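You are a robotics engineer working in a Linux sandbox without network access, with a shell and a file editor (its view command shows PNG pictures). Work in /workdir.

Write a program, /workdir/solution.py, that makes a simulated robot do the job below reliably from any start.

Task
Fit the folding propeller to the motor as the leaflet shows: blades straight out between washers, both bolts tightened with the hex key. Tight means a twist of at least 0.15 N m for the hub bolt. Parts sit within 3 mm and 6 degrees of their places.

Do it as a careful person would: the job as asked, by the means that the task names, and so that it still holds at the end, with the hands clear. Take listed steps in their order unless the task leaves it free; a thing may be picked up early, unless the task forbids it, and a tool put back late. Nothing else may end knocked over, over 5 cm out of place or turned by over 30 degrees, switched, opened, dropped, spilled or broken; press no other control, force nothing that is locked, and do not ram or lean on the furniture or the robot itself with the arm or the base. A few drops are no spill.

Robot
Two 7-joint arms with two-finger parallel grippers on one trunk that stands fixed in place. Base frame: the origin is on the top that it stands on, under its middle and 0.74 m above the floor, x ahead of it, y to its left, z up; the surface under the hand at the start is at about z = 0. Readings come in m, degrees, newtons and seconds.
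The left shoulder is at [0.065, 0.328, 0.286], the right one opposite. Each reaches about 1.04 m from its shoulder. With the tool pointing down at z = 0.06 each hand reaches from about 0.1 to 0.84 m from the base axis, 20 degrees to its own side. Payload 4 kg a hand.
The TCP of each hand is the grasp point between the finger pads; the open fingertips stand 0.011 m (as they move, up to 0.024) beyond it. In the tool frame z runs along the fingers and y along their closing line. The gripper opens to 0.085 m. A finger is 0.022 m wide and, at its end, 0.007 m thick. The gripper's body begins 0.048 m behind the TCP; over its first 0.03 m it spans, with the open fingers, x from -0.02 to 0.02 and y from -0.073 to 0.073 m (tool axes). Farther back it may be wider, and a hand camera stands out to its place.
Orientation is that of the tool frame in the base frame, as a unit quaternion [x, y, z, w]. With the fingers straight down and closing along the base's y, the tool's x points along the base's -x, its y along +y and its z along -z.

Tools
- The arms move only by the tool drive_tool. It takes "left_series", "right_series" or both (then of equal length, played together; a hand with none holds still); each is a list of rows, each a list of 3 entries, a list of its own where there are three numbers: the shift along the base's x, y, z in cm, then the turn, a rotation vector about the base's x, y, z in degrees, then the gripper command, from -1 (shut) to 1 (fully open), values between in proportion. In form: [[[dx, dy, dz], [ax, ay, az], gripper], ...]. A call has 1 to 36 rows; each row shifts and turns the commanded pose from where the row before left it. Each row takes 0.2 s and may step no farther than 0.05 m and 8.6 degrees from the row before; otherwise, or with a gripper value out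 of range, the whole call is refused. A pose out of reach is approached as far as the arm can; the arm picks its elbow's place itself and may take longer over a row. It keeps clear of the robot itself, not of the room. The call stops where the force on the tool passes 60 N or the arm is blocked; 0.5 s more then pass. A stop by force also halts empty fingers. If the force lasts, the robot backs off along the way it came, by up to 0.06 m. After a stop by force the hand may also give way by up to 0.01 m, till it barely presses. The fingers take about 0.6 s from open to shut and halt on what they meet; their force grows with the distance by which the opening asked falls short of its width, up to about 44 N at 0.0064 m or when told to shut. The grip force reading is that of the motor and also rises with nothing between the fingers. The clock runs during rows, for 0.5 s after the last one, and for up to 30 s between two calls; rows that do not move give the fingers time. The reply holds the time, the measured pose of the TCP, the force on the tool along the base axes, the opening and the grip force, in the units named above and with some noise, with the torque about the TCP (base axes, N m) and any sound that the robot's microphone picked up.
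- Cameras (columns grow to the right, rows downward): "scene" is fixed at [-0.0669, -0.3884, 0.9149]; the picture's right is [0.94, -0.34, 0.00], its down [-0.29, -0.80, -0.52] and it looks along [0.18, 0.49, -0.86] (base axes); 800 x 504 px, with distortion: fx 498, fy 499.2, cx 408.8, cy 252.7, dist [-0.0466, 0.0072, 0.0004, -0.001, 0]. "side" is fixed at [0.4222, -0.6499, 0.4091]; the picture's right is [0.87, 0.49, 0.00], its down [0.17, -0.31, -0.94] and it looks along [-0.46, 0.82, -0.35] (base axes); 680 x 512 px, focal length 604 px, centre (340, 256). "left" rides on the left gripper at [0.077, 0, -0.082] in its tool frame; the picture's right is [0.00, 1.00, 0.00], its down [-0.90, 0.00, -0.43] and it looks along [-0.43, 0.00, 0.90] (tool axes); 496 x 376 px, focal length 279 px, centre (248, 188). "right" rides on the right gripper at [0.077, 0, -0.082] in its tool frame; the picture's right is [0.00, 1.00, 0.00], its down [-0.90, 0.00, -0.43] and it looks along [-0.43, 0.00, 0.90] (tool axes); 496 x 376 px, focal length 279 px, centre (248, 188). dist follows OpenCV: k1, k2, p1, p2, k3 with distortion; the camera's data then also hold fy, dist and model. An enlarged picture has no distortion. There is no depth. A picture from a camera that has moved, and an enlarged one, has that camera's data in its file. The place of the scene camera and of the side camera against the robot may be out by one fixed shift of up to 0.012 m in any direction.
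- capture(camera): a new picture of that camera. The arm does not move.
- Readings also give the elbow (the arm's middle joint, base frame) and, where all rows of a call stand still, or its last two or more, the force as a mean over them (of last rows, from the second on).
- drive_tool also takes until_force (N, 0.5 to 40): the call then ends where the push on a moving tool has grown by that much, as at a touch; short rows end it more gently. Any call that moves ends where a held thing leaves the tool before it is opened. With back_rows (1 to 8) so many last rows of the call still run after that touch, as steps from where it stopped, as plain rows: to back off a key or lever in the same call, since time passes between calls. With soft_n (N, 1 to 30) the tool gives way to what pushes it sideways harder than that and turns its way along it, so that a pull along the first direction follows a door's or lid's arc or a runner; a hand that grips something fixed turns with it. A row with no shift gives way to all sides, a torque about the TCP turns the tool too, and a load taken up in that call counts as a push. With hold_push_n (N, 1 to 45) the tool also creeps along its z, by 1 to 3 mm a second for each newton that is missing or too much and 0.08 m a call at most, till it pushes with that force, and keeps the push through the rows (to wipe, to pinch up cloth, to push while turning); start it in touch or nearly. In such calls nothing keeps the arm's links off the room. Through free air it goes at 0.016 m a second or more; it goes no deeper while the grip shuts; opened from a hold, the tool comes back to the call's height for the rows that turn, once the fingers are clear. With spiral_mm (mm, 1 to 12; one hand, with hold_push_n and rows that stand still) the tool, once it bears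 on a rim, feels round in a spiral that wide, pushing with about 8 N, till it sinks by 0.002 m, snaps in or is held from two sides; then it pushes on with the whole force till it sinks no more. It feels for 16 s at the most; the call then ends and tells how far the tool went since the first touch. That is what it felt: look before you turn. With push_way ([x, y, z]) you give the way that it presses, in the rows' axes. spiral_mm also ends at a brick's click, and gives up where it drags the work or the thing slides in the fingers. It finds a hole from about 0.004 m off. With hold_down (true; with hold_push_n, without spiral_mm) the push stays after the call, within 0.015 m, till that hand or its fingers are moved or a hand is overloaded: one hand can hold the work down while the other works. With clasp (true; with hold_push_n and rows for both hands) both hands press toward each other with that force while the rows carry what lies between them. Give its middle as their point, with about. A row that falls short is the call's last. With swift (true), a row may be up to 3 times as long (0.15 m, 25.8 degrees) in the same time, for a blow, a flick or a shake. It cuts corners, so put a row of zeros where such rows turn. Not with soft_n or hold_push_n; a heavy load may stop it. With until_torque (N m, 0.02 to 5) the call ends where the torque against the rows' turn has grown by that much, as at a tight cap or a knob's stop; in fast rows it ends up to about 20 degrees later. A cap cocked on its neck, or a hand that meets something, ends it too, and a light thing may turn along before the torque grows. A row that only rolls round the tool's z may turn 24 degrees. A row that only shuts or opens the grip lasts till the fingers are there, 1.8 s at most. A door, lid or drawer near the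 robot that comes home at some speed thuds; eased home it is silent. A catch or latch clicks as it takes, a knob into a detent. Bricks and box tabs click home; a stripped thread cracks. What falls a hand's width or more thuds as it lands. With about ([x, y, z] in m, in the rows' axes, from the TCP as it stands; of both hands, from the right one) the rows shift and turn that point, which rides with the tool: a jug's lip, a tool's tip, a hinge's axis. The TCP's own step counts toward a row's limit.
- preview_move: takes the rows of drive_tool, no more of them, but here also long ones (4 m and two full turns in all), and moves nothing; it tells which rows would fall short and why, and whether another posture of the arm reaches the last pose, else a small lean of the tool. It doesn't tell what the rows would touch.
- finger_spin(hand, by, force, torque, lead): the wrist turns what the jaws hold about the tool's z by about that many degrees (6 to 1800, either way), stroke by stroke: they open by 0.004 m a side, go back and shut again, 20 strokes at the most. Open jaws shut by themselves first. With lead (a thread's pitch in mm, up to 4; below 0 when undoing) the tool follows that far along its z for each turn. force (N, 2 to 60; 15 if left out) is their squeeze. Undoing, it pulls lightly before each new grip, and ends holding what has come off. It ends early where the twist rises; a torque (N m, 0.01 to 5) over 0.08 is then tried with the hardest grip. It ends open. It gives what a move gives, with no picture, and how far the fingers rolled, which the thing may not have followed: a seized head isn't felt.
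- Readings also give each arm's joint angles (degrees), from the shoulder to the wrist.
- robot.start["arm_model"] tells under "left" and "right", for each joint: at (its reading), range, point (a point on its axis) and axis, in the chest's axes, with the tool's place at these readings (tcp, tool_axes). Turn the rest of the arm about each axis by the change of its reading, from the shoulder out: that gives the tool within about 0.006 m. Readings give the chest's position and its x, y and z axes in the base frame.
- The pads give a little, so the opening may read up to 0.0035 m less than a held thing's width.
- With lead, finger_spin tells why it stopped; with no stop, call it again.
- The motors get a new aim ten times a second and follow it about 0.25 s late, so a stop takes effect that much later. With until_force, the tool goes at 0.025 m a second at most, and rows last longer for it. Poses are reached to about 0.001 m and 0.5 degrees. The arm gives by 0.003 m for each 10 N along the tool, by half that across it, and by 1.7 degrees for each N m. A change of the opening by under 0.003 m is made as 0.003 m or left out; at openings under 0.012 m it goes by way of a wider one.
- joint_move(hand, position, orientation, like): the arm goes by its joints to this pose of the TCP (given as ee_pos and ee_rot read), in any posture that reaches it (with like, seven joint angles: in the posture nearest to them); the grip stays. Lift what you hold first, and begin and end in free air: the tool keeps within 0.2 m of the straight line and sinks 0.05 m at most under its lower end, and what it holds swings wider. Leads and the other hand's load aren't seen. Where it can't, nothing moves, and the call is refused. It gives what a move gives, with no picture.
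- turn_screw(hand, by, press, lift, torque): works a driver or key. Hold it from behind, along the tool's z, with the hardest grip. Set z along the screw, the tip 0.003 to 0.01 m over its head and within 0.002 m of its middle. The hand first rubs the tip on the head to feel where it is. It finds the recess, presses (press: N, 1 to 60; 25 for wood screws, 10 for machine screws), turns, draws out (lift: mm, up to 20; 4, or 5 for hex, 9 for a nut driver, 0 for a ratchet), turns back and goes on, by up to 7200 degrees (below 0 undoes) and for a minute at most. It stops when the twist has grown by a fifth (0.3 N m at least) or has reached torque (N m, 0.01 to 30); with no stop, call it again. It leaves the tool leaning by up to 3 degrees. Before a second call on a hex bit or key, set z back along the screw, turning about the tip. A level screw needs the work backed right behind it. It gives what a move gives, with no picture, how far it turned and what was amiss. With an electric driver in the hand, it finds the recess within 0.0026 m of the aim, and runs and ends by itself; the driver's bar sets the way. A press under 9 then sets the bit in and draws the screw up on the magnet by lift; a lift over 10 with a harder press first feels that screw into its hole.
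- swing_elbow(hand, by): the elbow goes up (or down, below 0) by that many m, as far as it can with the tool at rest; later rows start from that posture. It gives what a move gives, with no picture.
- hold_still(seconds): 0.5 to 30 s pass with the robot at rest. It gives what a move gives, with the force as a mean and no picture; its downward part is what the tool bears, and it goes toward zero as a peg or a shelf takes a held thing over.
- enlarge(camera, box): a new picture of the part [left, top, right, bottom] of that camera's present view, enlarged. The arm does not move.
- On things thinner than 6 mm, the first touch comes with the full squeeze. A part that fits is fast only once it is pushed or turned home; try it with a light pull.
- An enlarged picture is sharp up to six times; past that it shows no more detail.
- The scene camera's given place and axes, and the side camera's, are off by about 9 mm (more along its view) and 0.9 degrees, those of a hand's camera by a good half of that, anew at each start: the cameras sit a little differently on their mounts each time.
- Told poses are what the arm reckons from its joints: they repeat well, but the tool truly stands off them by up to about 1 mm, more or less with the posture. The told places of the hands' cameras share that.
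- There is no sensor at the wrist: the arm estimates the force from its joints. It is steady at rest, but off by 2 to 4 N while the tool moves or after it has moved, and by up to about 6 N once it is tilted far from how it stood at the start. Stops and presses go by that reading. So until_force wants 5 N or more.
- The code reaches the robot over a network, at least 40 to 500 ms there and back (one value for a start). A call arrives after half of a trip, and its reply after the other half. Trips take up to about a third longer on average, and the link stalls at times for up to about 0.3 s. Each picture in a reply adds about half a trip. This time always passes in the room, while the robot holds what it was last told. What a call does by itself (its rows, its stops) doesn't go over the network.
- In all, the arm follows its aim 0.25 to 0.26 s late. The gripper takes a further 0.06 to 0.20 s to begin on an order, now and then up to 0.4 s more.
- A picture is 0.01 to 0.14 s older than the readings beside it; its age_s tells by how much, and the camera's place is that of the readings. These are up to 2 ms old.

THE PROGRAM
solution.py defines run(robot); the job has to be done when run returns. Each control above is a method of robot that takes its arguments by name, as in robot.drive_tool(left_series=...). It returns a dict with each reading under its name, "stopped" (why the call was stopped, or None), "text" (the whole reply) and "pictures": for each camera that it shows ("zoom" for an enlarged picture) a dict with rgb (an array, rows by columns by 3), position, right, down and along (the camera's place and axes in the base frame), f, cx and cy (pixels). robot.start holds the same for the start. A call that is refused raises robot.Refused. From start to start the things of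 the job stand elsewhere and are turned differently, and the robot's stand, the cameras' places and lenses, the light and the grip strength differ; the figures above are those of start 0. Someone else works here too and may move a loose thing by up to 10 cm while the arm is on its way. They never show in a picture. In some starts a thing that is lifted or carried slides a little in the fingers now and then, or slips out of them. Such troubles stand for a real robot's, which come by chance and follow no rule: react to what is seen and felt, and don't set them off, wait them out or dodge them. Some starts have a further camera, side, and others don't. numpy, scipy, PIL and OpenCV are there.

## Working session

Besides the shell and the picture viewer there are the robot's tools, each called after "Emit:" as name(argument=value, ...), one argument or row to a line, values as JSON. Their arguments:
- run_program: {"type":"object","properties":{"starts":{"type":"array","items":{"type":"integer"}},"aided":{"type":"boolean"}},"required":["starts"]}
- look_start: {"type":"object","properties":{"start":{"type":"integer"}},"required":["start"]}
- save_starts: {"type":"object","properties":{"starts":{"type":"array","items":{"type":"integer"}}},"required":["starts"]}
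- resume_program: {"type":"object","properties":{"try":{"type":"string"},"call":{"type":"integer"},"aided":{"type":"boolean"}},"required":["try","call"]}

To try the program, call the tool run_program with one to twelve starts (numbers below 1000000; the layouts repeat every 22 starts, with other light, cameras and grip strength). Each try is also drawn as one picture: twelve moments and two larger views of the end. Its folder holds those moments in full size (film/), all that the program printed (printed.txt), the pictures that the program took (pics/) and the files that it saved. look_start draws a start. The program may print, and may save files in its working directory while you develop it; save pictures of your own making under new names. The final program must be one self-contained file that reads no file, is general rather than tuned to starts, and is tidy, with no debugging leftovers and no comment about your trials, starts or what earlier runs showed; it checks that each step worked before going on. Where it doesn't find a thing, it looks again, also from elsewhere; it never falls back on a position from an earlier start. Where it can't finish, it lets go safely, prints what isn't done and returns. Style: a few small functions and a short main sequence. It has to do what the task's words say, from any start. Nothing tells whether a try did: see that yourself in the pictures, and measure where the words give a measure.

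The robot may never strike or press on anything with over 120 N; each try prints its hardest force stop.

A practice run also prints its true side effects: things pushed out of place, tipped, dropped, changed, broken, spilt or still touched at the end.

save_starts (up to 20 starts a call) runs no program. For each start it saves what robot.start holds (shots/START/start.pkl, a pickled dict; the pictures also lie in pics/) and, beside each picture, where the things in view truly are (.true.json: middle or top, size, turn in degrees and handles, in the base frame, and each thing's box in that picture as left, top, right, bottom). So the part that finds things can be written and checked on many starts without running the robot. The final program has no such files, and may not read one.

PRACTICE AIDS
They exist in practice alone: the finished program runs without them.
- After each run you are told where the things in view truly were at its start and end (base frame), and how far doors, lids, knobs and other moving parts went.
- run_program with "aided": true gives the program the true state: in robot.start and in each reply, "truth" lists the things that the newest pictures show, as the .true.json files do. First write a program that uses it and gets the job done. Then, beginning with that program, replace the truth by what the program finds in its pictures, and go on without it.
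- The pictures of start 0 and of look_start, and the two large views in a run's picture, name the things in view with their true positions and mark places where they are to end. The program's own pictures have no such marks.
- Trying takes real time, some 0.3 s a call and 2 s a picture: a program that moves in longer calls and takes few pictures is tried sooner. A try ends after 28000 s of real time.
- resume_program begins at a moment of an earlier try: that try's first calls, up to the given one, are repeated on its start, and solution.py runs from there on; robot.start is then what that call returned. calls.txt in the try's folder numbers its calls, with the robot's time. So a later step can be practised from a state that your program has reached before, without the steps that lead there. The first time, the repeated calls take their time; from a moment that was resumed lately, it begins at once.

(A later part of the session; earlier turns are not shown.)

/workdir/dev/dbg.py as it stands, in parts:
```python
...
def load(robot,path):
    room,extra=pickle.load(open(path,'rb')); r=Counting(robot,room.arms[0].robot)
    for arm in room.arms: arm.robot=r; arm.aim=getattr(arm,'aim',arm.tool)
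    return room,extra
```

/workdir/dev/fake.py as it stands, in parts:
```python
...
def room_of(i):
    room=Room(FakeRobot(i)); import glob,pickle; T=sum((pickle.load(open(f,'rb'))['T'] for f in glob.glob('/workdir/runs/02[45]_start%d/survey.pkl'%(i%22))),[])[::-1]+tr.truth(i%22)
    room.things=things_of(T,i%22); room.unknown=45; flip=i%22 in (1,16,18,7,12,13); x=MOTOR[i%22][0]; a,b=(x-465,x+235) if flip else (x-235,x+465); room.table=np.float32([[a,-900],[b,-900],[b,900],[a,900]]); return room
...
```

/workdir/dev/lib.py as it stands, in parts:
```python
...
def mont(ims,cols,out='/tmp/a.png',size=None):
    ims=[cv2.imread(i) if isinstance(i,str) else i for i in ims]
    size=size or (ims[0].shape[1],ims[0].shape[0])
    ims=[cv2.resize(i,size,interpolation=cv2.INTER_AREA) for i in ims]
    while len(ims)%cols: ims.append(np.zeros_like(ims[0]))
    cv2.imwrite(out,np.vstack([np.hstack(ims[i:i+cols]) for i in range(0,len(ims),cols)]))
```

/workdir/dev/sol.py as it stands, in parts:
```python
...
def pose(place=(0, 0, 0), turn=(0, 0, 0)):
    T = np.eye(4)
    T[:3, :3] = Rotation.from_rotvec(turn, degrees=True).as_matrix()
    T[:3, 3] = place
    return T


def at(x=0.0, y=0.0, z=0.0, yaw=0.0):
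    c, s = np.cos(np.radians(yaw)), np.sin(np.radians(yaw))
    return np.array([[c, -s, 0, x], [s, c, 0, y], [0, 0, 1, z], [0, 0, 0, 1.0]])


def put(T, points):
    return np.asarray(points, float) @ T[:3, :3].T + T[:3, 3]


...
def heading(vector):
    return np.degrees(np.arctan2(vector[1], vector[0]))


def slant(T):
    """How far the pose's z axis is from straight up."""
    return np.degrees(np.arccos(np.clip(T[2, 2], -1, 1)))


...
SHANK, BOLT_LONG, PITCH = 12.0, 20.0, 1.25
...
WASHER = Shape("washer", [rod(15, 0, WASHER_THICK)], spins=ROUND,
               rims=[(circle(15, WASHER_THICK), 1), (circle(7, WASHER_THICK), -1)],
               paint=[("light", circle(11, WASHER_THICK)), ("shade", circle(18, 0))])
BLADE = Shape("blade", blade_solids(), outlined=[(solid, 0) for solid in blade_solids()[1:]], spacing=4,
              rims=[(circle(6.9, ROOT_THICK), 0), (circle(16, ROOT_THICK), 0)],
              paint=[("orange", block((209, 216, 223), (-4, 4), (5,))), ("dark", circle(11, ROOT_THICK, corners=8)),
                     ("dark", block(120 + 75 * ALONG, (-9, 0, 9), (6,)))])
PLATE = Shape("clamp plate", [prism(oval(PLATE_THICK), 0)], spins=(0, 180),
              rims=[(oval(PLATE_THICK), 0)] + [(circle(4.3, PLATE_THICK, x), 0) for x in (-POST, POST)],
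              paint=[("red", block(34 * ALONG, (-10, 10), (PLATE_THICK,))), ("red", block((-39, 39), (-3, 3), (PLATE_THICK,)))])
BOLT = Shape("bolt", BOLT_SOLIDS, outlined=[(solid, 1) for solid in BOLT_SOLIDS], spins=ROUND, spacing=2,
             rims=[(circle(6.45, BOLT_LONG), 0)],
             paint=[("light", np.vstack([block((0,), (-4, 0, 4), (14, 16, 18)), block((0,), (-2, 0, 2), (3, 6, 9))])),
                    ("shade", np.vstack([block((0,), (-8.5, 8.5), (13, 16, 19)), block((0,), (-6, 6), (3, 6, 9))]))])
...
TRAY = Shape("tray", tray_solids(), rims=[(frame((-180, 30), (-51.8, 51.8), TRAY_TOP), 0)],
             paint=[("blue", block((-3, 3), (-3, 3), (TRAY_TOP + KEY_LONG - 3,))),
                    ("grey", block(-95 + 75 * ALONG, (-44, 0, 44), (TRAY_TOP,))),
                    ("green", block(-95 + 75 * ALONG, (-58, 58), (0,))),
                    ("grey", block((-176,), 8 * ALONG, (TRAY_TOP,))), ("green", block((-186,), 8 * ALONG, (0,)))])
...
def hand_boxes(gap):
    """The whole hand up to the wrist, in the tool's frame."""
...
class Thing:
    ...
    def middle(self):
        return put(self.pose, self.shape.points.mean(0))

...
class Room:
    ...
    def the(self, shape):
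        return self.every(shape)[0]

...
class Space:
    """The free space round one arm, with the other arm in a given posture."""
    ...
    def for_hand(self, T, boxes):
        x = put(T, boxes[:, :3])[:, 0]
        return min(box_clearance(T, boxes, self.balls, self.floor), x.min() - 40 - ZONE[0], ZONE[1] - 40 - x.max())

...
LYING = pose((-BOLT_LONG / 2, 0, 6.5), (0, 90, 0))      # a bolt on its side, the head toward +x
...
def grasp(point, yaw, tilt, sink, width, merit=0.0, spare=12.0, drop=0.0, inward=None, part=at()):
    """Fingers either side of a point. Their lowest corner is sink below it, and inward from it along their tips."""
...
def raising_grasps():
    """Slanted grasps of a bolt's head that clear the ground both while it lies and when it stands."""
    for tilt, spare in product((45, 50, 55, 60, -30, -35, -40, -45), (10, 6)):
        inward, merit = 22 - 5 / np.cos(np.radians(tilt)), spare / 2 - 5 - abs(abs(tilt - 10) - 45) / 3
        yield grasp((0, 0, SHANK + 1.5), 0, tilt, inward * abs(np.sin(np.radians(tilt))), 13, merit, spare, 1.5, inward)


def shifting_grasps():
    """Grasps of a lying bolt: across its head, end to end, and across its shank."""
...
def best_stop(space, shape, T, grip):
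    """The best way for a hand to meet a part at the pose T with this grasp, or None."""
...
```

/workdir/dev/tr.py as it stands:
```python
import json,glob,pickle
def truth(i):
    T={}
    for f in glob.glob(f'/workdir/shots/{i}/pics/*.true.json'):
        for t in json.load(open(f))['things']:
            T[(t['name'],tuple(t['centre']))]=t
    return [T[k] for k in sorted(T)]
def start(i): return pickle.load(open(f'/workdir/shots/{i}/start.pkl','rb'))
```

```bash
cd /workdir/dev && cat > /tmp/q.py <<'E'
import sys; sys.path.insert(0,'/workdir/dev')
from fake import *
np.set_printoptions(precision=1,suppress=True,linewidth=150)
room=room_of(5); room.things=[t for t in room.things if t.shape not in (WASHER,BLADE,PLATE) and not (t.shape is BOLT and slant(t.pose)<45)]
b=room.the(BOLT); b.pose=at(*b.middle()[:2],5,heading(b.pose[:,2])+180)@LYING
print(b.pose)
for arm in room.arms:
  sp=Space(room,arm,without=b)
  for g in list(shifting_grasps())+list(raising_grasps()):
    for s in (0,180):
        T=b.pose@at(yaw=s)@inv(g.in_hand)
        if T[2,2]>0: continue
        c=[sp.for_hand(at(z=z)@T,hand_boxes(g.opening)) for z in (0,30,60)]
        if min(c)>-1.5: print(arm.side,g.width,g.opening,'tilt %.0f'%np.degrees(np.arcsin(T[2,0])),np.array(c),best_stop(sp,BOLT,b.pose,g) is not None)
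E
python3 /tmp/q.py; python3 - <<'E'
import sys; sys.path.insert(0,'/workdir/dev')
from dbg import *
import lib
ims=[]
for f in ['024_start5','024_start7','024_start8','025_start11','025_start12']:
    d=pickle.load(open('/workdir/runs/'+f+'/survey.pkl','rb')); v=d['V'][-1][2]; ims.append(v.rgb[...,::-1].copy())
lib.mont(ims,3,size=(496,376))
E
```

```text
[[  -0.     -0.98   -0.17  151.05]
 [   0.     -0.17    0.98 -118.84]
 [  -1.      0.      0.     11.5 ]
 [   0.      0.      0.      1.  ]]
left 13 23 tilt -0 [0.   0.   1.61] False
left 20.0 30.0 tilt -0 [ 0.   16.5  23.25] False
left 8 18 tilt -0 [0. 0. 1.] False
left 13 19 tilt -0 [0.   0.   1.59] False
left 20.0 26.0 tilt -0 [ 0.   16.5  23.19] False
left 8 14 tilt -0 [0. 0. 1.] False
left 13 23 tilt 15 [0.   0.   1.32] False
left 20.0 30.0 tilt 15 [ 0. 25. 25.] False
left 13 19 tilt 15 [0.   0.   2.32] False
left 20.0 26.0 tilt 15 [ 0. 25. 25.] False
left 13 23 tilt 25 [2.23 0.   1.44] False
left 20.0 30.0 tilt 25 [ 0. 25. 25.] False
left 13 19 tilt 25 [2.23 0.   2.5 ] False
left 20.0 26.0 tilt 25 [ 0. 25. 25.] False
left 13 23 tilt 35 [3.61 0.   1.44] False
left 20.0 30.0 tilt 35 [ 0. 21. 25.] False
left 13 19 tilt 35 [3.52 0.   2.5 ] False
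left 20.0 26.0 tilt 35 [ 0.   21.47 25.  ] False
left 20.0 30.0 tilt 45 [ 0.  14.9 25. ] False
left 20.0 26.0 tilt 45 [ 0.   15.43 25.  ] False
left 13 23 tilt -15 [0. 0. 0.] False
left 13 19 tilt -15 [0. 0. 0.] False
left 13 23 tilt -30 [0. 0. 0.] False
left 13 19 tilt -30 [0. 0. 0.] False
left 13 23 tilt -0 [0.   0.   1.61] False
left 20.0 30.0 tilt -0 [ 0.   15.5  23.25] False
left 8 18 tilt -0 [0. 0. 1.] False
left 13 19 tilt -0 [0.   0.   1.59] False
left 20.0 26.0 tilt -0 [ 0.   15.5  23.19] False
left 8 14 tilt -0 [0. 0. 1.] False
left 13 23 tilt 15 [0. 0. 0.] False
left 13 19 tilt 15 [0. 0. 0.] False
left 13 23 tilt 25 [0. 0. 0.] False
left 13 19 tilt 25 [0. 0. 0.] False
left 13 23 tilt 35 [0.29 0.   0.  ] False
left 13 19 tilt 35 [0.29 0.   0.  ] False
left 13 23 tilt 45 [3.6 0.  0. ] False
left 13 19 tilt 45 [3.5 0.  0. ] False
left 13 23 tilt -15 [0.   0.   1.32] False
left 20.0 30.0 tilt -15 [ 0. 25. 25.] False
left 13 19 tilt -15 [0.   0.   2.32] False
left 20.0 26.0 tilt -15 [ 0. 25. 25.] False
left 13 23 tilt -30 [2.16 0.   1.44] False
left 20.0 30.0 tilt -30 [ 0.   24.62 25.  ] False
left 13 19 tilt -30 [2.16 0.   2.45] False
left 20.0 26.0 tilt -30 [ 0. 25. 25.] False
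left 13 23 tilt -40 [-1.13  0.27  1.44] False
left 13 19 tilt -40 [-1.13  1.54  2.4 ] False
left 13 23 tilt -35 [-0.42  0.    0.98] False
left 13 19 tilt -35 [-0.42  0.58  1.9 ] False
left 13 23 tilt -30 [1.55 0.   0.86] False
left 13 19 tilt -30 [1.5  0.   1.74] False
right 13 23 tilt -0 [0.   0.   1.61] False
right 20.0 30.0 tilt -0 [ 0.   16.5  23.25] False
right 8 18 tilt -0 [0. 0. 1.] False
right 13 19 tilt -0 [0.   0.   1.59] False
right 20.0 26.0 tilt -0 [ 0.   16.5  23.19] False
right 8 14 tilt -0 [0. 0. 1.] False
right 13 23 tilt 15 [0.   0.   1.32] False
right 20.0 30.0 tilt 15 [ 0. 25. 25.] False
right 13 19 tilt 15 [0.   0.   2.32] False
right 20.0 26.0 tilt 15 [ 0. 25. 25.] False
right 13 23 tilt 25 [2.23 0.   1.44] False
right 20.0 30.0 tilt 25 [ 0. 25. 25.] False
right 13 19 tilt 25 [2.23 0.   2.5 ] False
right 20.0 26.0 tilt 25 [ 0. 25. 25.] False
right 13 23 tilt 35 [3.61 0.   1.44] False
right 20.0 30.0 tilt 35 [ 0. 21. 25.] False
right 13 19 tilt 35 [3.52 0.   2.5 ] False
right 20.0 26.0 tilt 35 [ 0.   21.47 25.  ] False
right 20.0 30.0 tilt 45 [ 0.  14.9 25. ] False
right 20.0 26.0 tilt 45 [ 0.   15.43 25.  ] False
right 13 23 tilt -15 [0. 0. 0.] False
right 13 19 tilt -15 [0. 0. 0.] False
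right 13 23 tilt -30 [0. 0. 0.] False
right 13 19 tilt -30 [0. 0. 0.] False
right 13 23 tilt -0 [0.   0.   1.61] False
right 20.0 30.0 tilt -0 [ 0.   15.5  23.25] False
right 8 18 tilt -0 [0. 0. 1.] False
right 13 19 tilt -0 [0.   0.   1.59] False
right 20.0 26.0 tilt -0 [ 0.   15.5  23.19] False
right 8 14 tilt -0 [0. 0. 1.] False
right 13 23 tilt 15 [0. 0. 0.] False
right 13 19 tilt 15 [0. 0. 0.] False
right 13 23 tilt 25 [0. 0. 0.] False
right 13 19 tilt 25 [0. 0. 0.] False
right 13 23 tilt 35 [0.29 0.   0.  ] False
right 13 19 tilt 35 [0.29 0.   0.  ] False
right 13 23 tilt 45 [3.6 0.  0. ] False
right 13 19 tilt 45 [3.5 0.  0. ] False
right 13 23 tilt -15 [0.   0.   1.32] False
right 20.0 30.0 tilt -15 [ 0. 25. 25.] False
right 13 19 tilt -15 [0.   0.   2.32] False
right 20.0 26.0 tilt -15 [ 0. 25. 25.] False
right 13 23 tilt -30 [2.16 0.   1.44] False
right 20.0 30.0 tilt -30 [ 0.   24.62 25.  ] False
right 13 19 tilt -30 [2.16 0.   2.45] False
right 20.0 26.0 tilt -30 [ 0. 25. 25.] False
right 13 23 tilt -40 [-1.13  0.27  1.44] False
right 13 19 tilt -40 [-1.13  1.54  2.4 ] False
right 13 23 tilt -35 [-0.42  0.    0.98] False
right 13 19 tilt -35 [-0.42  0.58  1.9 ] False
right 13 23 tilt -30 [1.55 0.   0.86] False
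right 13 19 tilt -30 [1.5  0.   1.74] False
```

View /tmp/a.png

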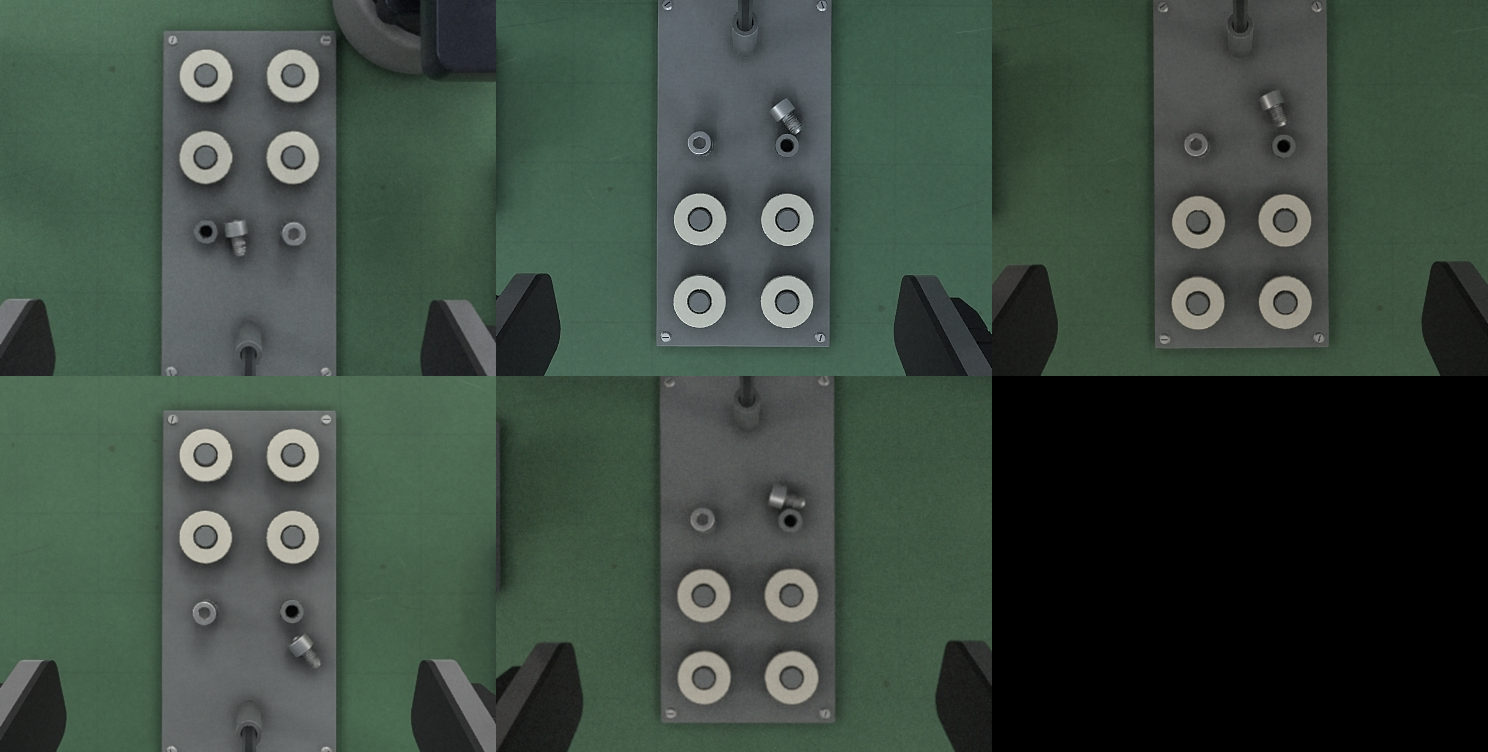

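```bash
cd /workdir/dev && cat > p6.py <<'E'
import sys; sys.path.insert(0,'/workdir/dev')
from fake import *
import sol
rng=np.random.default_rng(int(sys.argv[1])); mode=sys.argv[2]
def more():
    for way, tilt, spare in product((0, 180), (0,15,25,35,45,55,-15,-30), (10, 6)):
        for skew in (-25,25):
            yield grasp((6, 0, 13), way+skew, tilt, 9.5, 13, spare / 2 - 8, spare+2, part=LYING)
        if tilt==55:
            yield grasp((6, 0, 13), way, tilt, 9.5, 13, spare / 2 - 5, spare, part=LYING)
            yield grasp((0, 0, 13), way + 90, tilt, 10.5, BOLT_LONG, spare / 2 - 7, spare, part=LYING)
G=list(shifting_grasps()); M=list(more())
n=ok=ok2=0; bad=[]
for i in (0,3,1,7,8,19):
    room=room_of(i); room.things=[t for t in room.things if t.shape not in (WASHER,BLADE,PLATE,BOLT)]
    tray=room.the(TRAY).pose; spaces=[Space(room,a) for a in room.arms]; tp=TRAY.points[TRAY.points[:,2]>5.5]
    k=0
    while k<25:
        r,a=rng.uniform(12,30),rng.uniform(0,6.28); L=at(-60+r*np.cos(a),rng.choice([-25,25])+r*np.sin(a),5,rng.uniform(0,360))@LYING
        if cdist(put(L,BOLT.points),tp).min()<1.2 or abs(put(L,(0,0,16))[1])>47: continue
        k+=1; n+=1; T=tray@L
        a=any(best_stop(s,BOLT,T,g) for g in G for s in spaces); b=a or any(best_stop(s,BOLT,T,g) for g in M for s in spaces)
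        ok+=a; ok2+=b
        if not b: bad.append((i,*put(L,(0,0,10))[:2].round(),round(heading(L[:,2]))))
print(n,ok,ok2,[tuple(map(int,b)) for b in bad])
E
export OMP_NUM_THREADS=1; (python3 p6.py 1 a & python3 p6.py 2 a; wait)
```

```text
150 143 147 [(0, -77, 30, 145), (0, -76, 34, -121), (3, -77, 41, 137)]
150 139 149 [(1, -86, 32, 151)]
```

Emit:
run_program(
  starts=[9,0],
  aided=true,
)

```text
start 9: the program ran to its end; ended at 1062 s after 467 calls; force stops 0; side effects: none; picture: runs/027_start9/film.png
truly, at the start (base frame, m): propeller blade middle [0.175, -0.471, 0.007], turned -169.0 degrees; nylon washer middle [0.295, 0.125, 0.016], turned 90.0 degrees; nylon washer middle [0.248, 0.125, 0.016], turned 90.0 degrees; propeller blade middle [0.183, -0.648, 0.007], turned 168.0 degrees; nylon washer middle [0.295, 0.175, 0.016], turned 90.0 degrees; nylon washer middle [0.248, 0.175, 0.016], turned 90.0 degrees; clamp plate middle [0.324, -0.004, 0.004], turned -25.0 degrees; hub bolt middle [0.205, 0.125, 0.015], turned 90.0 degrees; hub bolt middle [0.205, 0.175, 0.015], turned 90.0 degrees; t-handle hex key middle [0.145, 0.15, 0.066], turned 90.0 degrees
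truly, at the end (base frame, m): propeller blade middle [0.196, -0.064, 0.061], turned 90.0 degrees; nylon washer middle [0.195, -0.227, 0.053], turned -165.0 degrees; propeller blade middle [0.195, -0.337, 0.061], turned -90.0 degrees; nylon washer middle [0.196, -0.227, 0.066], turned -128.0 degrees; clamp plate middle [0.195, -0.2, 0.071], turned 90.0 degrees; hub bolt middle [0.195, -0.173, 0.078], turned -75.0 degrees; hub bolt middle [0.195, -0.227, 0.078], turned -116.0 degrees
[300] !! tighten the key touches nothing where it should
[373] !! set_down the hex key does not go onto its seat
[376] !! pick a hex key is lost
[460] !! search a hex key is nowhere to be seen
Not done: tightening the bolts and putting the key back, and what follows it: a hex key is nowhere to be seen.
calls 467 time 1061.6 cpu 59

start 0: the program ran to its end; ended at 1959 s after 881 calls; force stops 0; side effects: none; picture: runs/027_start0/film.png
truly, at the start (base frame, m): propeller blade middle [0.197, 0.548, 0.007], turned 4.0 degrees; nylon washer middle [0.055, -0.075, 0.016], turned -90.0 degrees; nylon washer middle [0.102, -0.075, 0.016], turned -90.0 degrees; propeller blade middle [0.192, 0.681, 0.007], turned 6.0 degrees; nylon washer middle [0.055, -0.125, 0.016], turned -90.0 degrees; nylon washer middle [0.102, -0.125, 0.016], turned -90.0 degrees; clamp plate middle [0.099, -0.218, 0.004], turned -146.0 degrees; hub bolt middle [0.145, -0.075, 0.015], turned -90.0 degrees; hub bolt middle [0.171, -0.114, 0.012], turned -83.0 degrees; t-handle hex key middle [0.205, -0.1, 0.066], turned -90.0 degrees; leaflet middle [0.467, 0.18, 0.133], turned -84.0 degrees; tape measure middle [0.52, -0.27, 0.033], turned -107.0 degrees
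truly, at the end (base frame, m): propeller blade middle [0.154, 0.387, 0.061], turned 90.0 degrees; nylon washer middle [0.155, 0.223, 0.053], turned -105.0 degrees; nylon washer middle [0.155, 0.277, 0.053], turned -41.0 degrees; propeller blade middle [0.155, 0.114, 0.061], turned -90.0 degrees; nylon washer middle [0.155, 0.223, 0.066], turned 101.0 degrees; nylon washer middle [0.155, 0.278, 0.066], turned 117.0 degrees; clamp plate middle [0.155, 0.251, 0.071], turned 90.0 degrees; hub bolt middle [0.155, 0.223, 0.078], turned -11.0 degrees; hub bolt middle [0.304, -0.151, 0.006], turned 162.0 degrees
[215] !! set_down a bolt is lost
[419] !! pick a bolt is lost
[605] !! pick a bolt is lost
[739] !! set_down the bolt does not go onto its seat
[811] !! set_down the bolt does not go onto its seat
[814] !! pick a bolt is lost
[853] !! pick a bolt is lost
[868] !! pick a bolt is lost
[874] !! persist the bolt does not go onto its seat
Not done: fitting a bolt, and what follows it: the bolt does not go onto its seat.
calls 881 time 1958.6 cpu 488
```

```bash
cd /workdir/runs/027_start9; cut -c1-190 trace.txt | head -330 | awk 'NR<=45 || NR>=75' | head -215
```

```text
[6]    #1 calibrate fingers q0.72 n120 [ 11.8   2.1 -12.5  -0.1   0.5  -0.2] 
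[9]    #2 calibrate fingers q0.99 n125 [  4.7   0.3 -14.   -0.2   0.3  -0.4] 
[13]    #3 calibrate fingers q1.00 n120 [ 11.8   0.5 -14.2   0.4  -0.4  -0.5] 
[38] things [('motor', 194, -200, 21), ('tray', 218, 149, 6), ('hex k', 145, 150, 100), ('blade', 199, -650, 6), ('blade', 191, -467, 6), ('clamp', 323, -4, 4), ('leafl', -142, -291, 100)]
[42]    #4 survey_tray tray q0.94 n181 [ 0.5  1.1 -0.1 -0.   0.  -0.1] 
[42]    #5 small_things washer q1.00 n98 [ 0.5 -0.1  0.   0.   0.  -0.1] TRUE-seen [ 0.6 -0.4 -0.1] yaw -90.0 tilt 0.0
[42]    #6 small_things washer q1.00 n98 [ 0.5  0.1  0.  -0.  -0.  -0.5] TRUE-seen [ 0.5 -0.5 -0.1] yaw -89.5 tilt 0.0
[42]    #7 small_things washer q1.00 n98 [ 0.3 -0.1  0.   0.  -0.  -0. ] TRUE-seen [ 0.7 -0.4 -0.1] yaw 90.0 tilt 0.0
[42]    #8 small_things washer q1.00 n98 [ 0.3  0.1  0.  -0.   0.   0.2] TRUE-seen [ 0.6 -0.6 -0.1] yaw 89.8 tilt 0.0
[42]    #9 small_things bolt q0.92 n74 [ 0.7  0.  -0.   0.   0.   0.1] TRUE-seen [ 0.3 -0.4  0.2] yaw 89.8 tilt 0.0
[42]    #10 small_things bolt q0.96 n73 [ 0.7 -0.1 -0.  -0.   0.   0. ] TRUE-seen [ 0.3 -0.4  0.2] yaw 89.9 tilt 0.0
[42] things [('motor', 194, -200, 21), ('tray', 218, 150, 6), ('hex k', 145, 150, 100), ('blade', 199, -650, 6), ('blade', 191, -467, 6), ('clamp', 323, -4, 4), ('leafl', -142, -291, 100), (
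[42] STEP 0 washer cpu 7
[42]  pick washer r m-0.8 t25 yaw-60 at [247. 126.  15.] w 30 42.0
[45]    #11 look_again washer q0.96 n128 [-0.5 -0.1  0.1 -0.  -0.   0. ] TRUE-seen [ 1.1 -0.4 -0.2] yaw -89.5 tilt 0.0
[47]    feel False short -0.2 F [-1.  2. -1.] 
[49]    gap 27.6
[49]  set r m-1.6 t25 yaw30 at [ 195. -173.   55.]
[52]    #12 check_hold washer q0.55 n148 [-0.5  0.2 -0.2 -3.7  0.5 -0. ] TRUE-seen [ 0.2 -0.6  0.6] yaw -23.2 tilt 0.0
[53]    #13 line_up posts q0.95 n56 [ 0.3  1.   0.  -0.  -0.   0. ] 
[55] STOPPED drive_tool stopped in row 14 (right hand): the force on the tool changed by as much as was asked; the commanded pose now lies on the row's line, as far along as the tool got
[55]    feel True short 1.0 F [ 1.  3. -1.] z 55.0
[58]    #14 look_again washer q0.63 n129 [ 0.9  0.3  0.1  0.  -0.   0. ] TRUE-seen [-0.7 -1.  -0.3] yaw -23.0 tilt 0.0
[58] STEP 1 washer cpu 8
[58]  pick washer l m-1.2 t25 yaw0 at [294. 126.  15.] w 30 42.0
[68]    #15 look_again washer q0.97 n154 [ 0.6 -0.6  0.3  0.  -0.  -0. ] TRUE-seen [ 0.1 -0.  -0.4] yaw 89.8 tilt 0.0
[70]    feel False short 0.1 F [0. 1. 0.] 
[72]    gap 30.0
[72]  set l m-0.9 t25 yaw105 at [ 195. -226.   55.]
[76]    #16 check_hold washer q0.62 n163 [-0.2 -0.1  0.3  0.4  1.2  0. ] TRUE-seen [-0.5 -0.5 -0.3] yaw 89.1 tilt 2.0
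[77]    #17 line_up posts q0.93 n56 [ 1.  -0.6  0.   0.   0.  -0. ] 
[79]    feel False short 0.0 F [-1.  1.  2.] z 54.1
[82]    #18 look_again washer q0.95 n146 [ 0.9 -0.2  0.   0.  -0.   0. ] TRUE-seen [-1.8  0.1 -0.3] yaw 89.0 tilt 0.0
[82] STEP 2 blade cpu 8
[82]  pick blade r m-0.9 t25 yaw11 at [ 283. -449.   -0.] w 32 44.0
[92]    #19 look_again blade q0.88 n186 [-0.5 -0.1 -0.  -0.  -0.   0.1] TRUE-seen [-0.3 -1.   0.8] yaw -0.0 tilt 0.0
[94]    feel False short 0.2 F [0. 0. 1.] 
[96]    gap 31.9
[96]  set r m-0.9 t25 yaw80 at [327. -91.   0.]
[99]    #20 check_hold blade q0.96 n186 [-0.2  0.1 -0.9 -0.6  0.3  0.4] TRUE-seen [-0.4 -1.5 -0. ] yaw -0.1 tilt 1.0
[101]    feel False short 0.1 F [-0. -0. -1.] z -0.9
[104]    #21 look_again blade q0.93 n187 [ 0.3  0.1 -0.  -0.   0.  -0. ] TRUE-seen [-0.1 -1.1  0.7] yaw -0.7 tilt 0.0
[104]  pick blade l m-0.7 t25 yaw-100 at [328. -91.  -0.] w 32 44.0
[115]    #22 look_again blade q0.86 n185 [ 0.6 -0.   0.   0.   0.   0. ] TRUE-seen [-0.7 -1.1  0.7] yaw -0.7 tilt 0.0
[117]    feel False short -0.1 F [ 0. -1.  0.] 
[184]    feel False short -0.3 F [ 2. -0. -1.] 
[186]    gap 27.6
[186]  set r m-2.4 t25 yaw30 at [ 195. -226.   68.]
[188]    aside 20
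[190]    #35 check_hold washer q0.65 n150 [0.  0.  0.  2.1 0.2 0. ] TRUE-seen [0.4 0.2 0.4] yaw 22.2 tilt 1.0
[191]    #36 line_up posts q0.79 n105 [ 0.1 -0.6  0.   0.  -0.   0.1] 
[193]    feel False short 0.5 F [ 3.  1. -0.] z 67.0
[196]    #37 look_again washer q0.98 n131 [ 0.2 -0.1  0.1  0.  -0.  -0. ] TRUE-seen [ 0.6 -0.1  0.1] yaw 21.9 tilt 0.0
[196] STEP 6 clamp plate cpu 22
[196]  pick clamp plate l m-1.2 t25 yaw-24 at [323.  -5.   0.] w 34 46.0
[207]    #38 look_again clamp plate q0.92 n243 [ 1.6  0.7 -0.2 -0.   0.  -0.7] TRUE-seen [-0.6  0.1  0.1] yaw -0.4 tilt 0.0
[209]    feel False short 0.5 F [1. 2. 1.] 
[211]    gap 34.0
[211]  set l m-0.0 t25 yaw90 at [ 195. -200.   67.]
[213]    aside 40
[215]    #39 check_hold clamp plate q0.87 n205 [-0.2  0.1 -1.2  0.3  0.8  0.1] TRUE-seen [-1.  -0.5  1. ] yaw -0.2 tilt 0.0
[216]    #40 line_up posts q0.79 n56 [ 0.7 -0.3  0.  -0.   0.  -0. ] 
[218]    feel False short -0.7 F [-1.  2.  2.] z 65.3
[221]    #41 look_again clamp plate q0.87 n243 [ 0.6 -0.3 -0.  -0.  -0.  -0.1] TRUE-seen [-1.4  0.4  0. ] yaw -0.0 tilt 0.0
[221] STEP 7 bolt cpu 23
[221]  pick bolt l m-0.9 t25 yaw-60 at [205. 125.   5.] w 13 25.0
[226]    #42 look_again bolt q0.96 n120 [ 0.7 -0.  -0.1  0.   0.  -0. ] TRUE-seen [-0.4 -0.4  0.2] yaw 89.9 tilt 0.0
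[228]    feel False short 0.4 F [1. 0. 0.] 
[230]    gap 11.2
[230]  set l m-0.5 t25 yaw135 at [ 196. -173.   68.]
[234]    #43 check_hold bolt q1.00 n63 [ 0.1 -0.   0.8 -0.8 -0.2 -0. ] TRUE-seen [-0.8 -0.5 -0.7] yaw -30.1 tilt 1.0
[235]    #44 line_up clamp plate q0.91 n148 [ 0.4  0.5  0.   0.   0.  -0.1] TRUE-seen [-1.8 -0.1  0. ] yaw 0.0 tilt 0.0
[237]    feel False short 1.9 F [-2. -1.  5.] z 68.9
[240]    #45 look_again bolt q0.97 n120 [-0.8  0.2  0.2 -0.  -0.  -0. ] TRUE-seen [-1.1 -0.3 -0.2] yaw -30.0 tilt 0.0
[240] STEP 8 bolt cpu 24
[240]  pick bolt l m-1.1 t25 yaw-45 at [205. 175.   5.] w 13 25.0
[245]    #46 look_again bolt q0.88 n120 [ 0.4 -0.5 -0.1  0.   0.   0. ] TRUE-seen [-0.1  0.   0.2] yaw 89.8 tilt 0.0
[247]    feel False short -0.5 F [1. 0. 0.] 
[249]    gap 11.6
[249]  set l m-0.5 t25 yaw105 at [ 197. -227.   68.]
[251]    aside 20
[253]    #47 check_hold bolt q0.96 n68 [ 0.3 -0.4  0.7  0.3 -1.5  0. ] TRUE-seen [-1.1 -0.  -0.7] yaw -30.9 tilt 1.0
[254]    #48 line_up clamp plate q0.97 n96 [-0.2 -0.4 -0.  -0.  -0.  -0.1] TRUE-seen [-1.6  0.3  0. ] yaw 0.1 tilt 0.0
[256] STOPPED drive_tool stopped in row 8 (left hand): the force on the tool changed by as much as was asked; the commanded pose now lies on the row's line, as far along as the tool got
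[256]    feel True short 2.3 F [-0. -0. -1.] z 69.3
[259]    #49 look_again bolt q0.96 n120 [-0.6  0.4  0.2 -0.  -0.  -0. ] TRUE-seen [-1.  -0.  -0.2] yaw -29.9 tilt 0.0
[259] STEP 9 key cpu 27
[259]  pick hex key l m-3.6 t15 yaw-90 at [145. 150.   5.] w 18 30.0
[263]    #50 look_again hex key q0.78 n127 [ 0.7  0.  -0.  -0.   0.   0.4] TRUE-seen [-0.8 -0.1  0. ] yaw -0.2 tilt 0.0
[265]    feel False short 0.1 F [1. 1. 1.] 
[267]    gap 18.1
[267]  tighten 180 -0.0
[270]    aside 20
[272]    #51 check_hold hex key q0.82 n71 [ 2.4 -1.2  1.5 -0.4 -1.3 -0. ] TRUE-seen [-2.5  0.3 -1.6] yaw -0.1 tilt 1.0
[273]    #52 line_up clamp plate q0.69 n83 [1.  0.4 0.  0.  0.  0.2] TRUE-seen [-2.7 -0.   0. ] yaw -0.1 tilt 0.0
[276] STOPPED drive_tool stopped in row 8 (left hand): the force on the tool changed by as much as was asked; the commanded pose now lies on the row's line, as far along as the tool got
[276]    feel True short 7.9 F [-1.  0.  2.] z 75.9
[279] STOPPED drive_tool stopped in row 7 (left hand): the force on the tool changed by as much as was asked; the commanded pose now lies on the row's line, as far along as the tool got
[279]    feel True short 7.5 F [ 1.  1. -0.] z 89.4
[282] STOPPED drive_tool stopped in row 5 (left hand): the force on the tool changed by as much as was asked; the commanded pose now lies on the row's line, as far along as the tool got
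[282]    feel True short 6.8 F [-1.  1.  0.] z 89.4
[285] STOPPED drive_tool stopped in row 6 (left hand): the force on the tool changed by as much as was asked; the commanded pose now lies on the row's line, as far along as the tool got
[285]    feel True short 6.9 F [ 0. -0.  0.] z 89.5
[288] STOPPED drive_tool stopped in row 6 (left hand): the force on the tool changed by as much as was asked; the commanded pose now lies on the row's line, as far along as the tool got
[288]    feel True short 6.7 F [1. 1. 0.] z 89.3
[291] STOPPED drive_tool stopped in row 6 (left hand): the force on the tool changed by as much as was asked; the commanded pose now lies on the row's line, as far along as the tool got
[291]    feel True short 5.4 F [-0.  1.  1.] z 88.0
[292]    turn False yaw 172 z 85.7 M 0.02 F [-1.  2. -1.] gap 18.1
[293]    feel False short 2.8 F [-0.  2.  3.] z 84.6
[297] STOPPED drive_tool stopped in row 5 (left hand): the force on the tool changed by as much as was asked; the commanded pose now lies on the row's line, as far along as the tool got
[297]    feel True short 7.3 F [0. 1. 0.] z 89.3
[300]    feel False short 2.8 F [-0.  2.  5.] z 84.8
[300] !! in tighten : the key touches nothing where it should
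[301]  set l m-3.6 t15 yaw-90 at [145. 150.   5.]
[303]    aside 20
[305]    #53 check_hold hex key q0.97 n71 [ 0.7 -2.7 -2.5 -0.8 -0.3  0. ] TRUE-seen [-1.1  1.1  0.3] yaw -0.1 tilt 1.0
[306]    #54 line_up bores q0.30 n46 [ 1.5 -0.5 -0.  -0.   0.   0. ] 
[308] STOPPED drive_tool stopped in row 5 (left hand): the force on the tool changed by as much as was asked; the commanded pose now lies on the row's line, as far along as the tool got
[308]    feel True short 39.9 F [ 2.  0. -0.] z 43.9
[309]    aside 20
[311]    #55 check_hold hex key q0.96 n76 [-0.2 -1.7 -0.6 -0.8  0.1  0.1] TRUE-seen [-0.4  2.5  1. ] yaw 0.1 tilt 1.0
[312]    #56 line_up bores q0.30 n60 [ 0.9 -0.3 -0.  -0.   0.  -0. ] 
[314] STOPPED drive_tool stopped in row 6 (left hand): the force on the tool changed by as much as was asked; the commanded pose now lies on the row's line, as far along as the tool got
[314]    feel True short 39.3 F [ 1. -1.  1.] z 43.3
[317] STOPPED drive_tool stopped in row 6 (left hand): the force on the tool changed by as much as was asked; the commanded pose now lies on the row's line, as far along as the tool got
[317]    feel True short 39.4 F [ 1. -1.  1.] z 43.4
[320] STOPPED drive_tool stopped in row 5 (left hand): the force on the tool changed by as much as was asked; the commanded pose now lies on the row's line, as far along as the tool got
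[320]    feel True short 39.1 F [ 1. -1.  0.] z 43.1
[323] STOPPED drive_tool stopped in row 6 (left hand): the force on the tool changed by as much as was asked; the commanded pose now lies on the row's line, as far along as the tool got
[323]    feel True short 39.3 F [ 1. -1. -0.] z 43.3
[326] STOPPED drive_tool stopped in row 5 (left hand): the force on the tool changed by as much as was asked; the commanded pose now lies on the row's line, as far along as the tool got
[326]    feel True short 39.2 F [0. 0. 1.] z 43.2
[329] STOPPED drive_tool stopped in row 6 (left hand): the force on the tool changed by as much as was asked; the commanded pose now lies on the row's line, as far along as the tool got
[329]    feel True short 39.4 F [2. 1. 0.] z 43.4
[332] STOPPED drive_tool stopped in row 5 (left hand): the force on the tool changed by as much as was asked; the commanded pose now lies on the row's line, as far along as the tool got
[332]    feel True short 39.0 F [1. 0. 1.] z 43.0
[333]    aside 20
[335]    #57 check_hold hex key q0.97 n76 [ 0.7 -0.7 -0.1 -0.3 -0.4 -0. ] TRUE-seen [-0.5  2.6  1.6] yaw 0.1 tilt 2.0
[336]    #58 line_up bores q0.28 n60 [ 0.9 -0.1 -0.   0.   0.  -0. ] 
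[338] STOPPED drive_tool stopped in row 7 (left hand): the force on the tool changed by as much as was asked; the commanded pose now lies on the row's line, as far along as the tool got
[338]    feel True short 39.2 F [ 0.  1. -1.] z 43.2
[341] STOPPED drive_tool stopped in row 6 (left hand): the force on the tool changed by as much as was asked; the commanded pose now lies on the row's line, as far along as the tool got
[341]    feel True short 39.4 F [-0.  0.  1.] z 43.4
[344] STOPPED drive_tool stopped in row 5 (left hand): the force on the tool changed by as much as was asked; the commanded pose now lies on the row's line, as far along as the tool got
[344]    feel True short 39.2 F [1. 0. 1.] z 43.2
[347] STOPPED drive_tool stopped in row 6 (left hand): the force on the tool changed by as much as was asked; the commanded pose now lies on the row's line, as far along as the tool got
[347]    feel True short 39.2 F [ 0. -1.  1.] z 43.2
[350] STOPPED drive_tool stopped in row 6 (left hand): the force on the tool changed by as much as was asked; the commanded pose now lies on the row's line, as far along as the tool got
[350]    feel True short 39.3 F [ 1. -1. -1.] z 43.3
[353] STOPPED drive_tool stopped in row 6 (left hand): the force on the tool changed by as much as was asked; the commanded pose now lies on the row's line, as far along as the tool got
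[353]    feel True short 39.2 F [ 1. -1.  1.] z 43.2
[356] STOPPED drive_tool stopped in row 6 (left hand): the force on the tool changed by as much as was asked; the commanded pose now lies on the row's line, as far along as the tool got
[356]    feel True short 39.1 F [1. 0. 1.] z 43.1
[359] STOPPED drive_tool stopped in row 6 (left hand): the force on the tool changed by as much as was asked; the commanded pose now lies on the row's line, as far along as the tool got
[359]    feel True short 39.3 F [1. 1. 1.] z 43.3
[362] STOPPED drive_tool stopped in row 6 (left hand): the force on the tool changed by as much as was asked; the commanded pose now lies on the row's line, as far along as the tool got
[362]    feel True short 39.0 F [1. 1. 2.] z 43.0
[365] STOPPED drive_tool stopped in row 6 (left hand): the force on the tool changed by as much as was asked; the commanded pose now lies on the row's line, as far along as the tool got
[365]    feel True short 39.0 F [ 1. -0.  1.] z 43.0
[368] STOPPED drive_tool stopped in row 6 (left hand): the force on the tool changed by as much as was asked; the commanded pose now lies on the row's line, as far along as the tool got
[368]    feel True short 39.1 F [ 0. -0.  0.] z 43.1
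[371] STOPPED drive_tool stopped in row 6 (left hand): the force on the tool changed by as much as was asked; the commanded pose now lies on the row's line, as far along as the tool got
[371]    feel True short 39.1 F [0. 0. 0.] z 43.1
[373] !! in set_down : the hex key does not go onto its seat
[373]  pick hex key l m-2.8 t15 yaw-90 at [146. 150.  63.] w 18 30.0
[376]    #59 look_again hex key q0.24 n105 [ 5.4 -0.9  0.   0.   0.   1.4] TRUE-seen [-118.3 -105.  -172.7] yaw -38.4 tilt 90.0
[376] !! in pick : a hex key is lost
[376] search hex key [147. 148. 216.]
[460] !! in search : a hex key is nowhere to be seen
[461] STOPPED drive_tool stopped in row 26 (left hand): the force on the tool changed by as much as was asked; the commanded pose now lies on the row's line, as far along as the tool got
```

```bash
cd /workdir/dev; cat > ov.py <<'E'
import sys,glob,lib
run=glob.glob('/workdir/runs/'+sys.argv[1])[0]
fs=[glob.glob(run+'/dbg/%03d_*.jpg'%int(n))[0] for n in sys.argv[2:]]
lib.mont(fs,3 if len(fs)>4 else 2,size=(660,500))
E
python3 ov.py 027_start9 12 14 50 51 53 54
```

```text
(no output)
```

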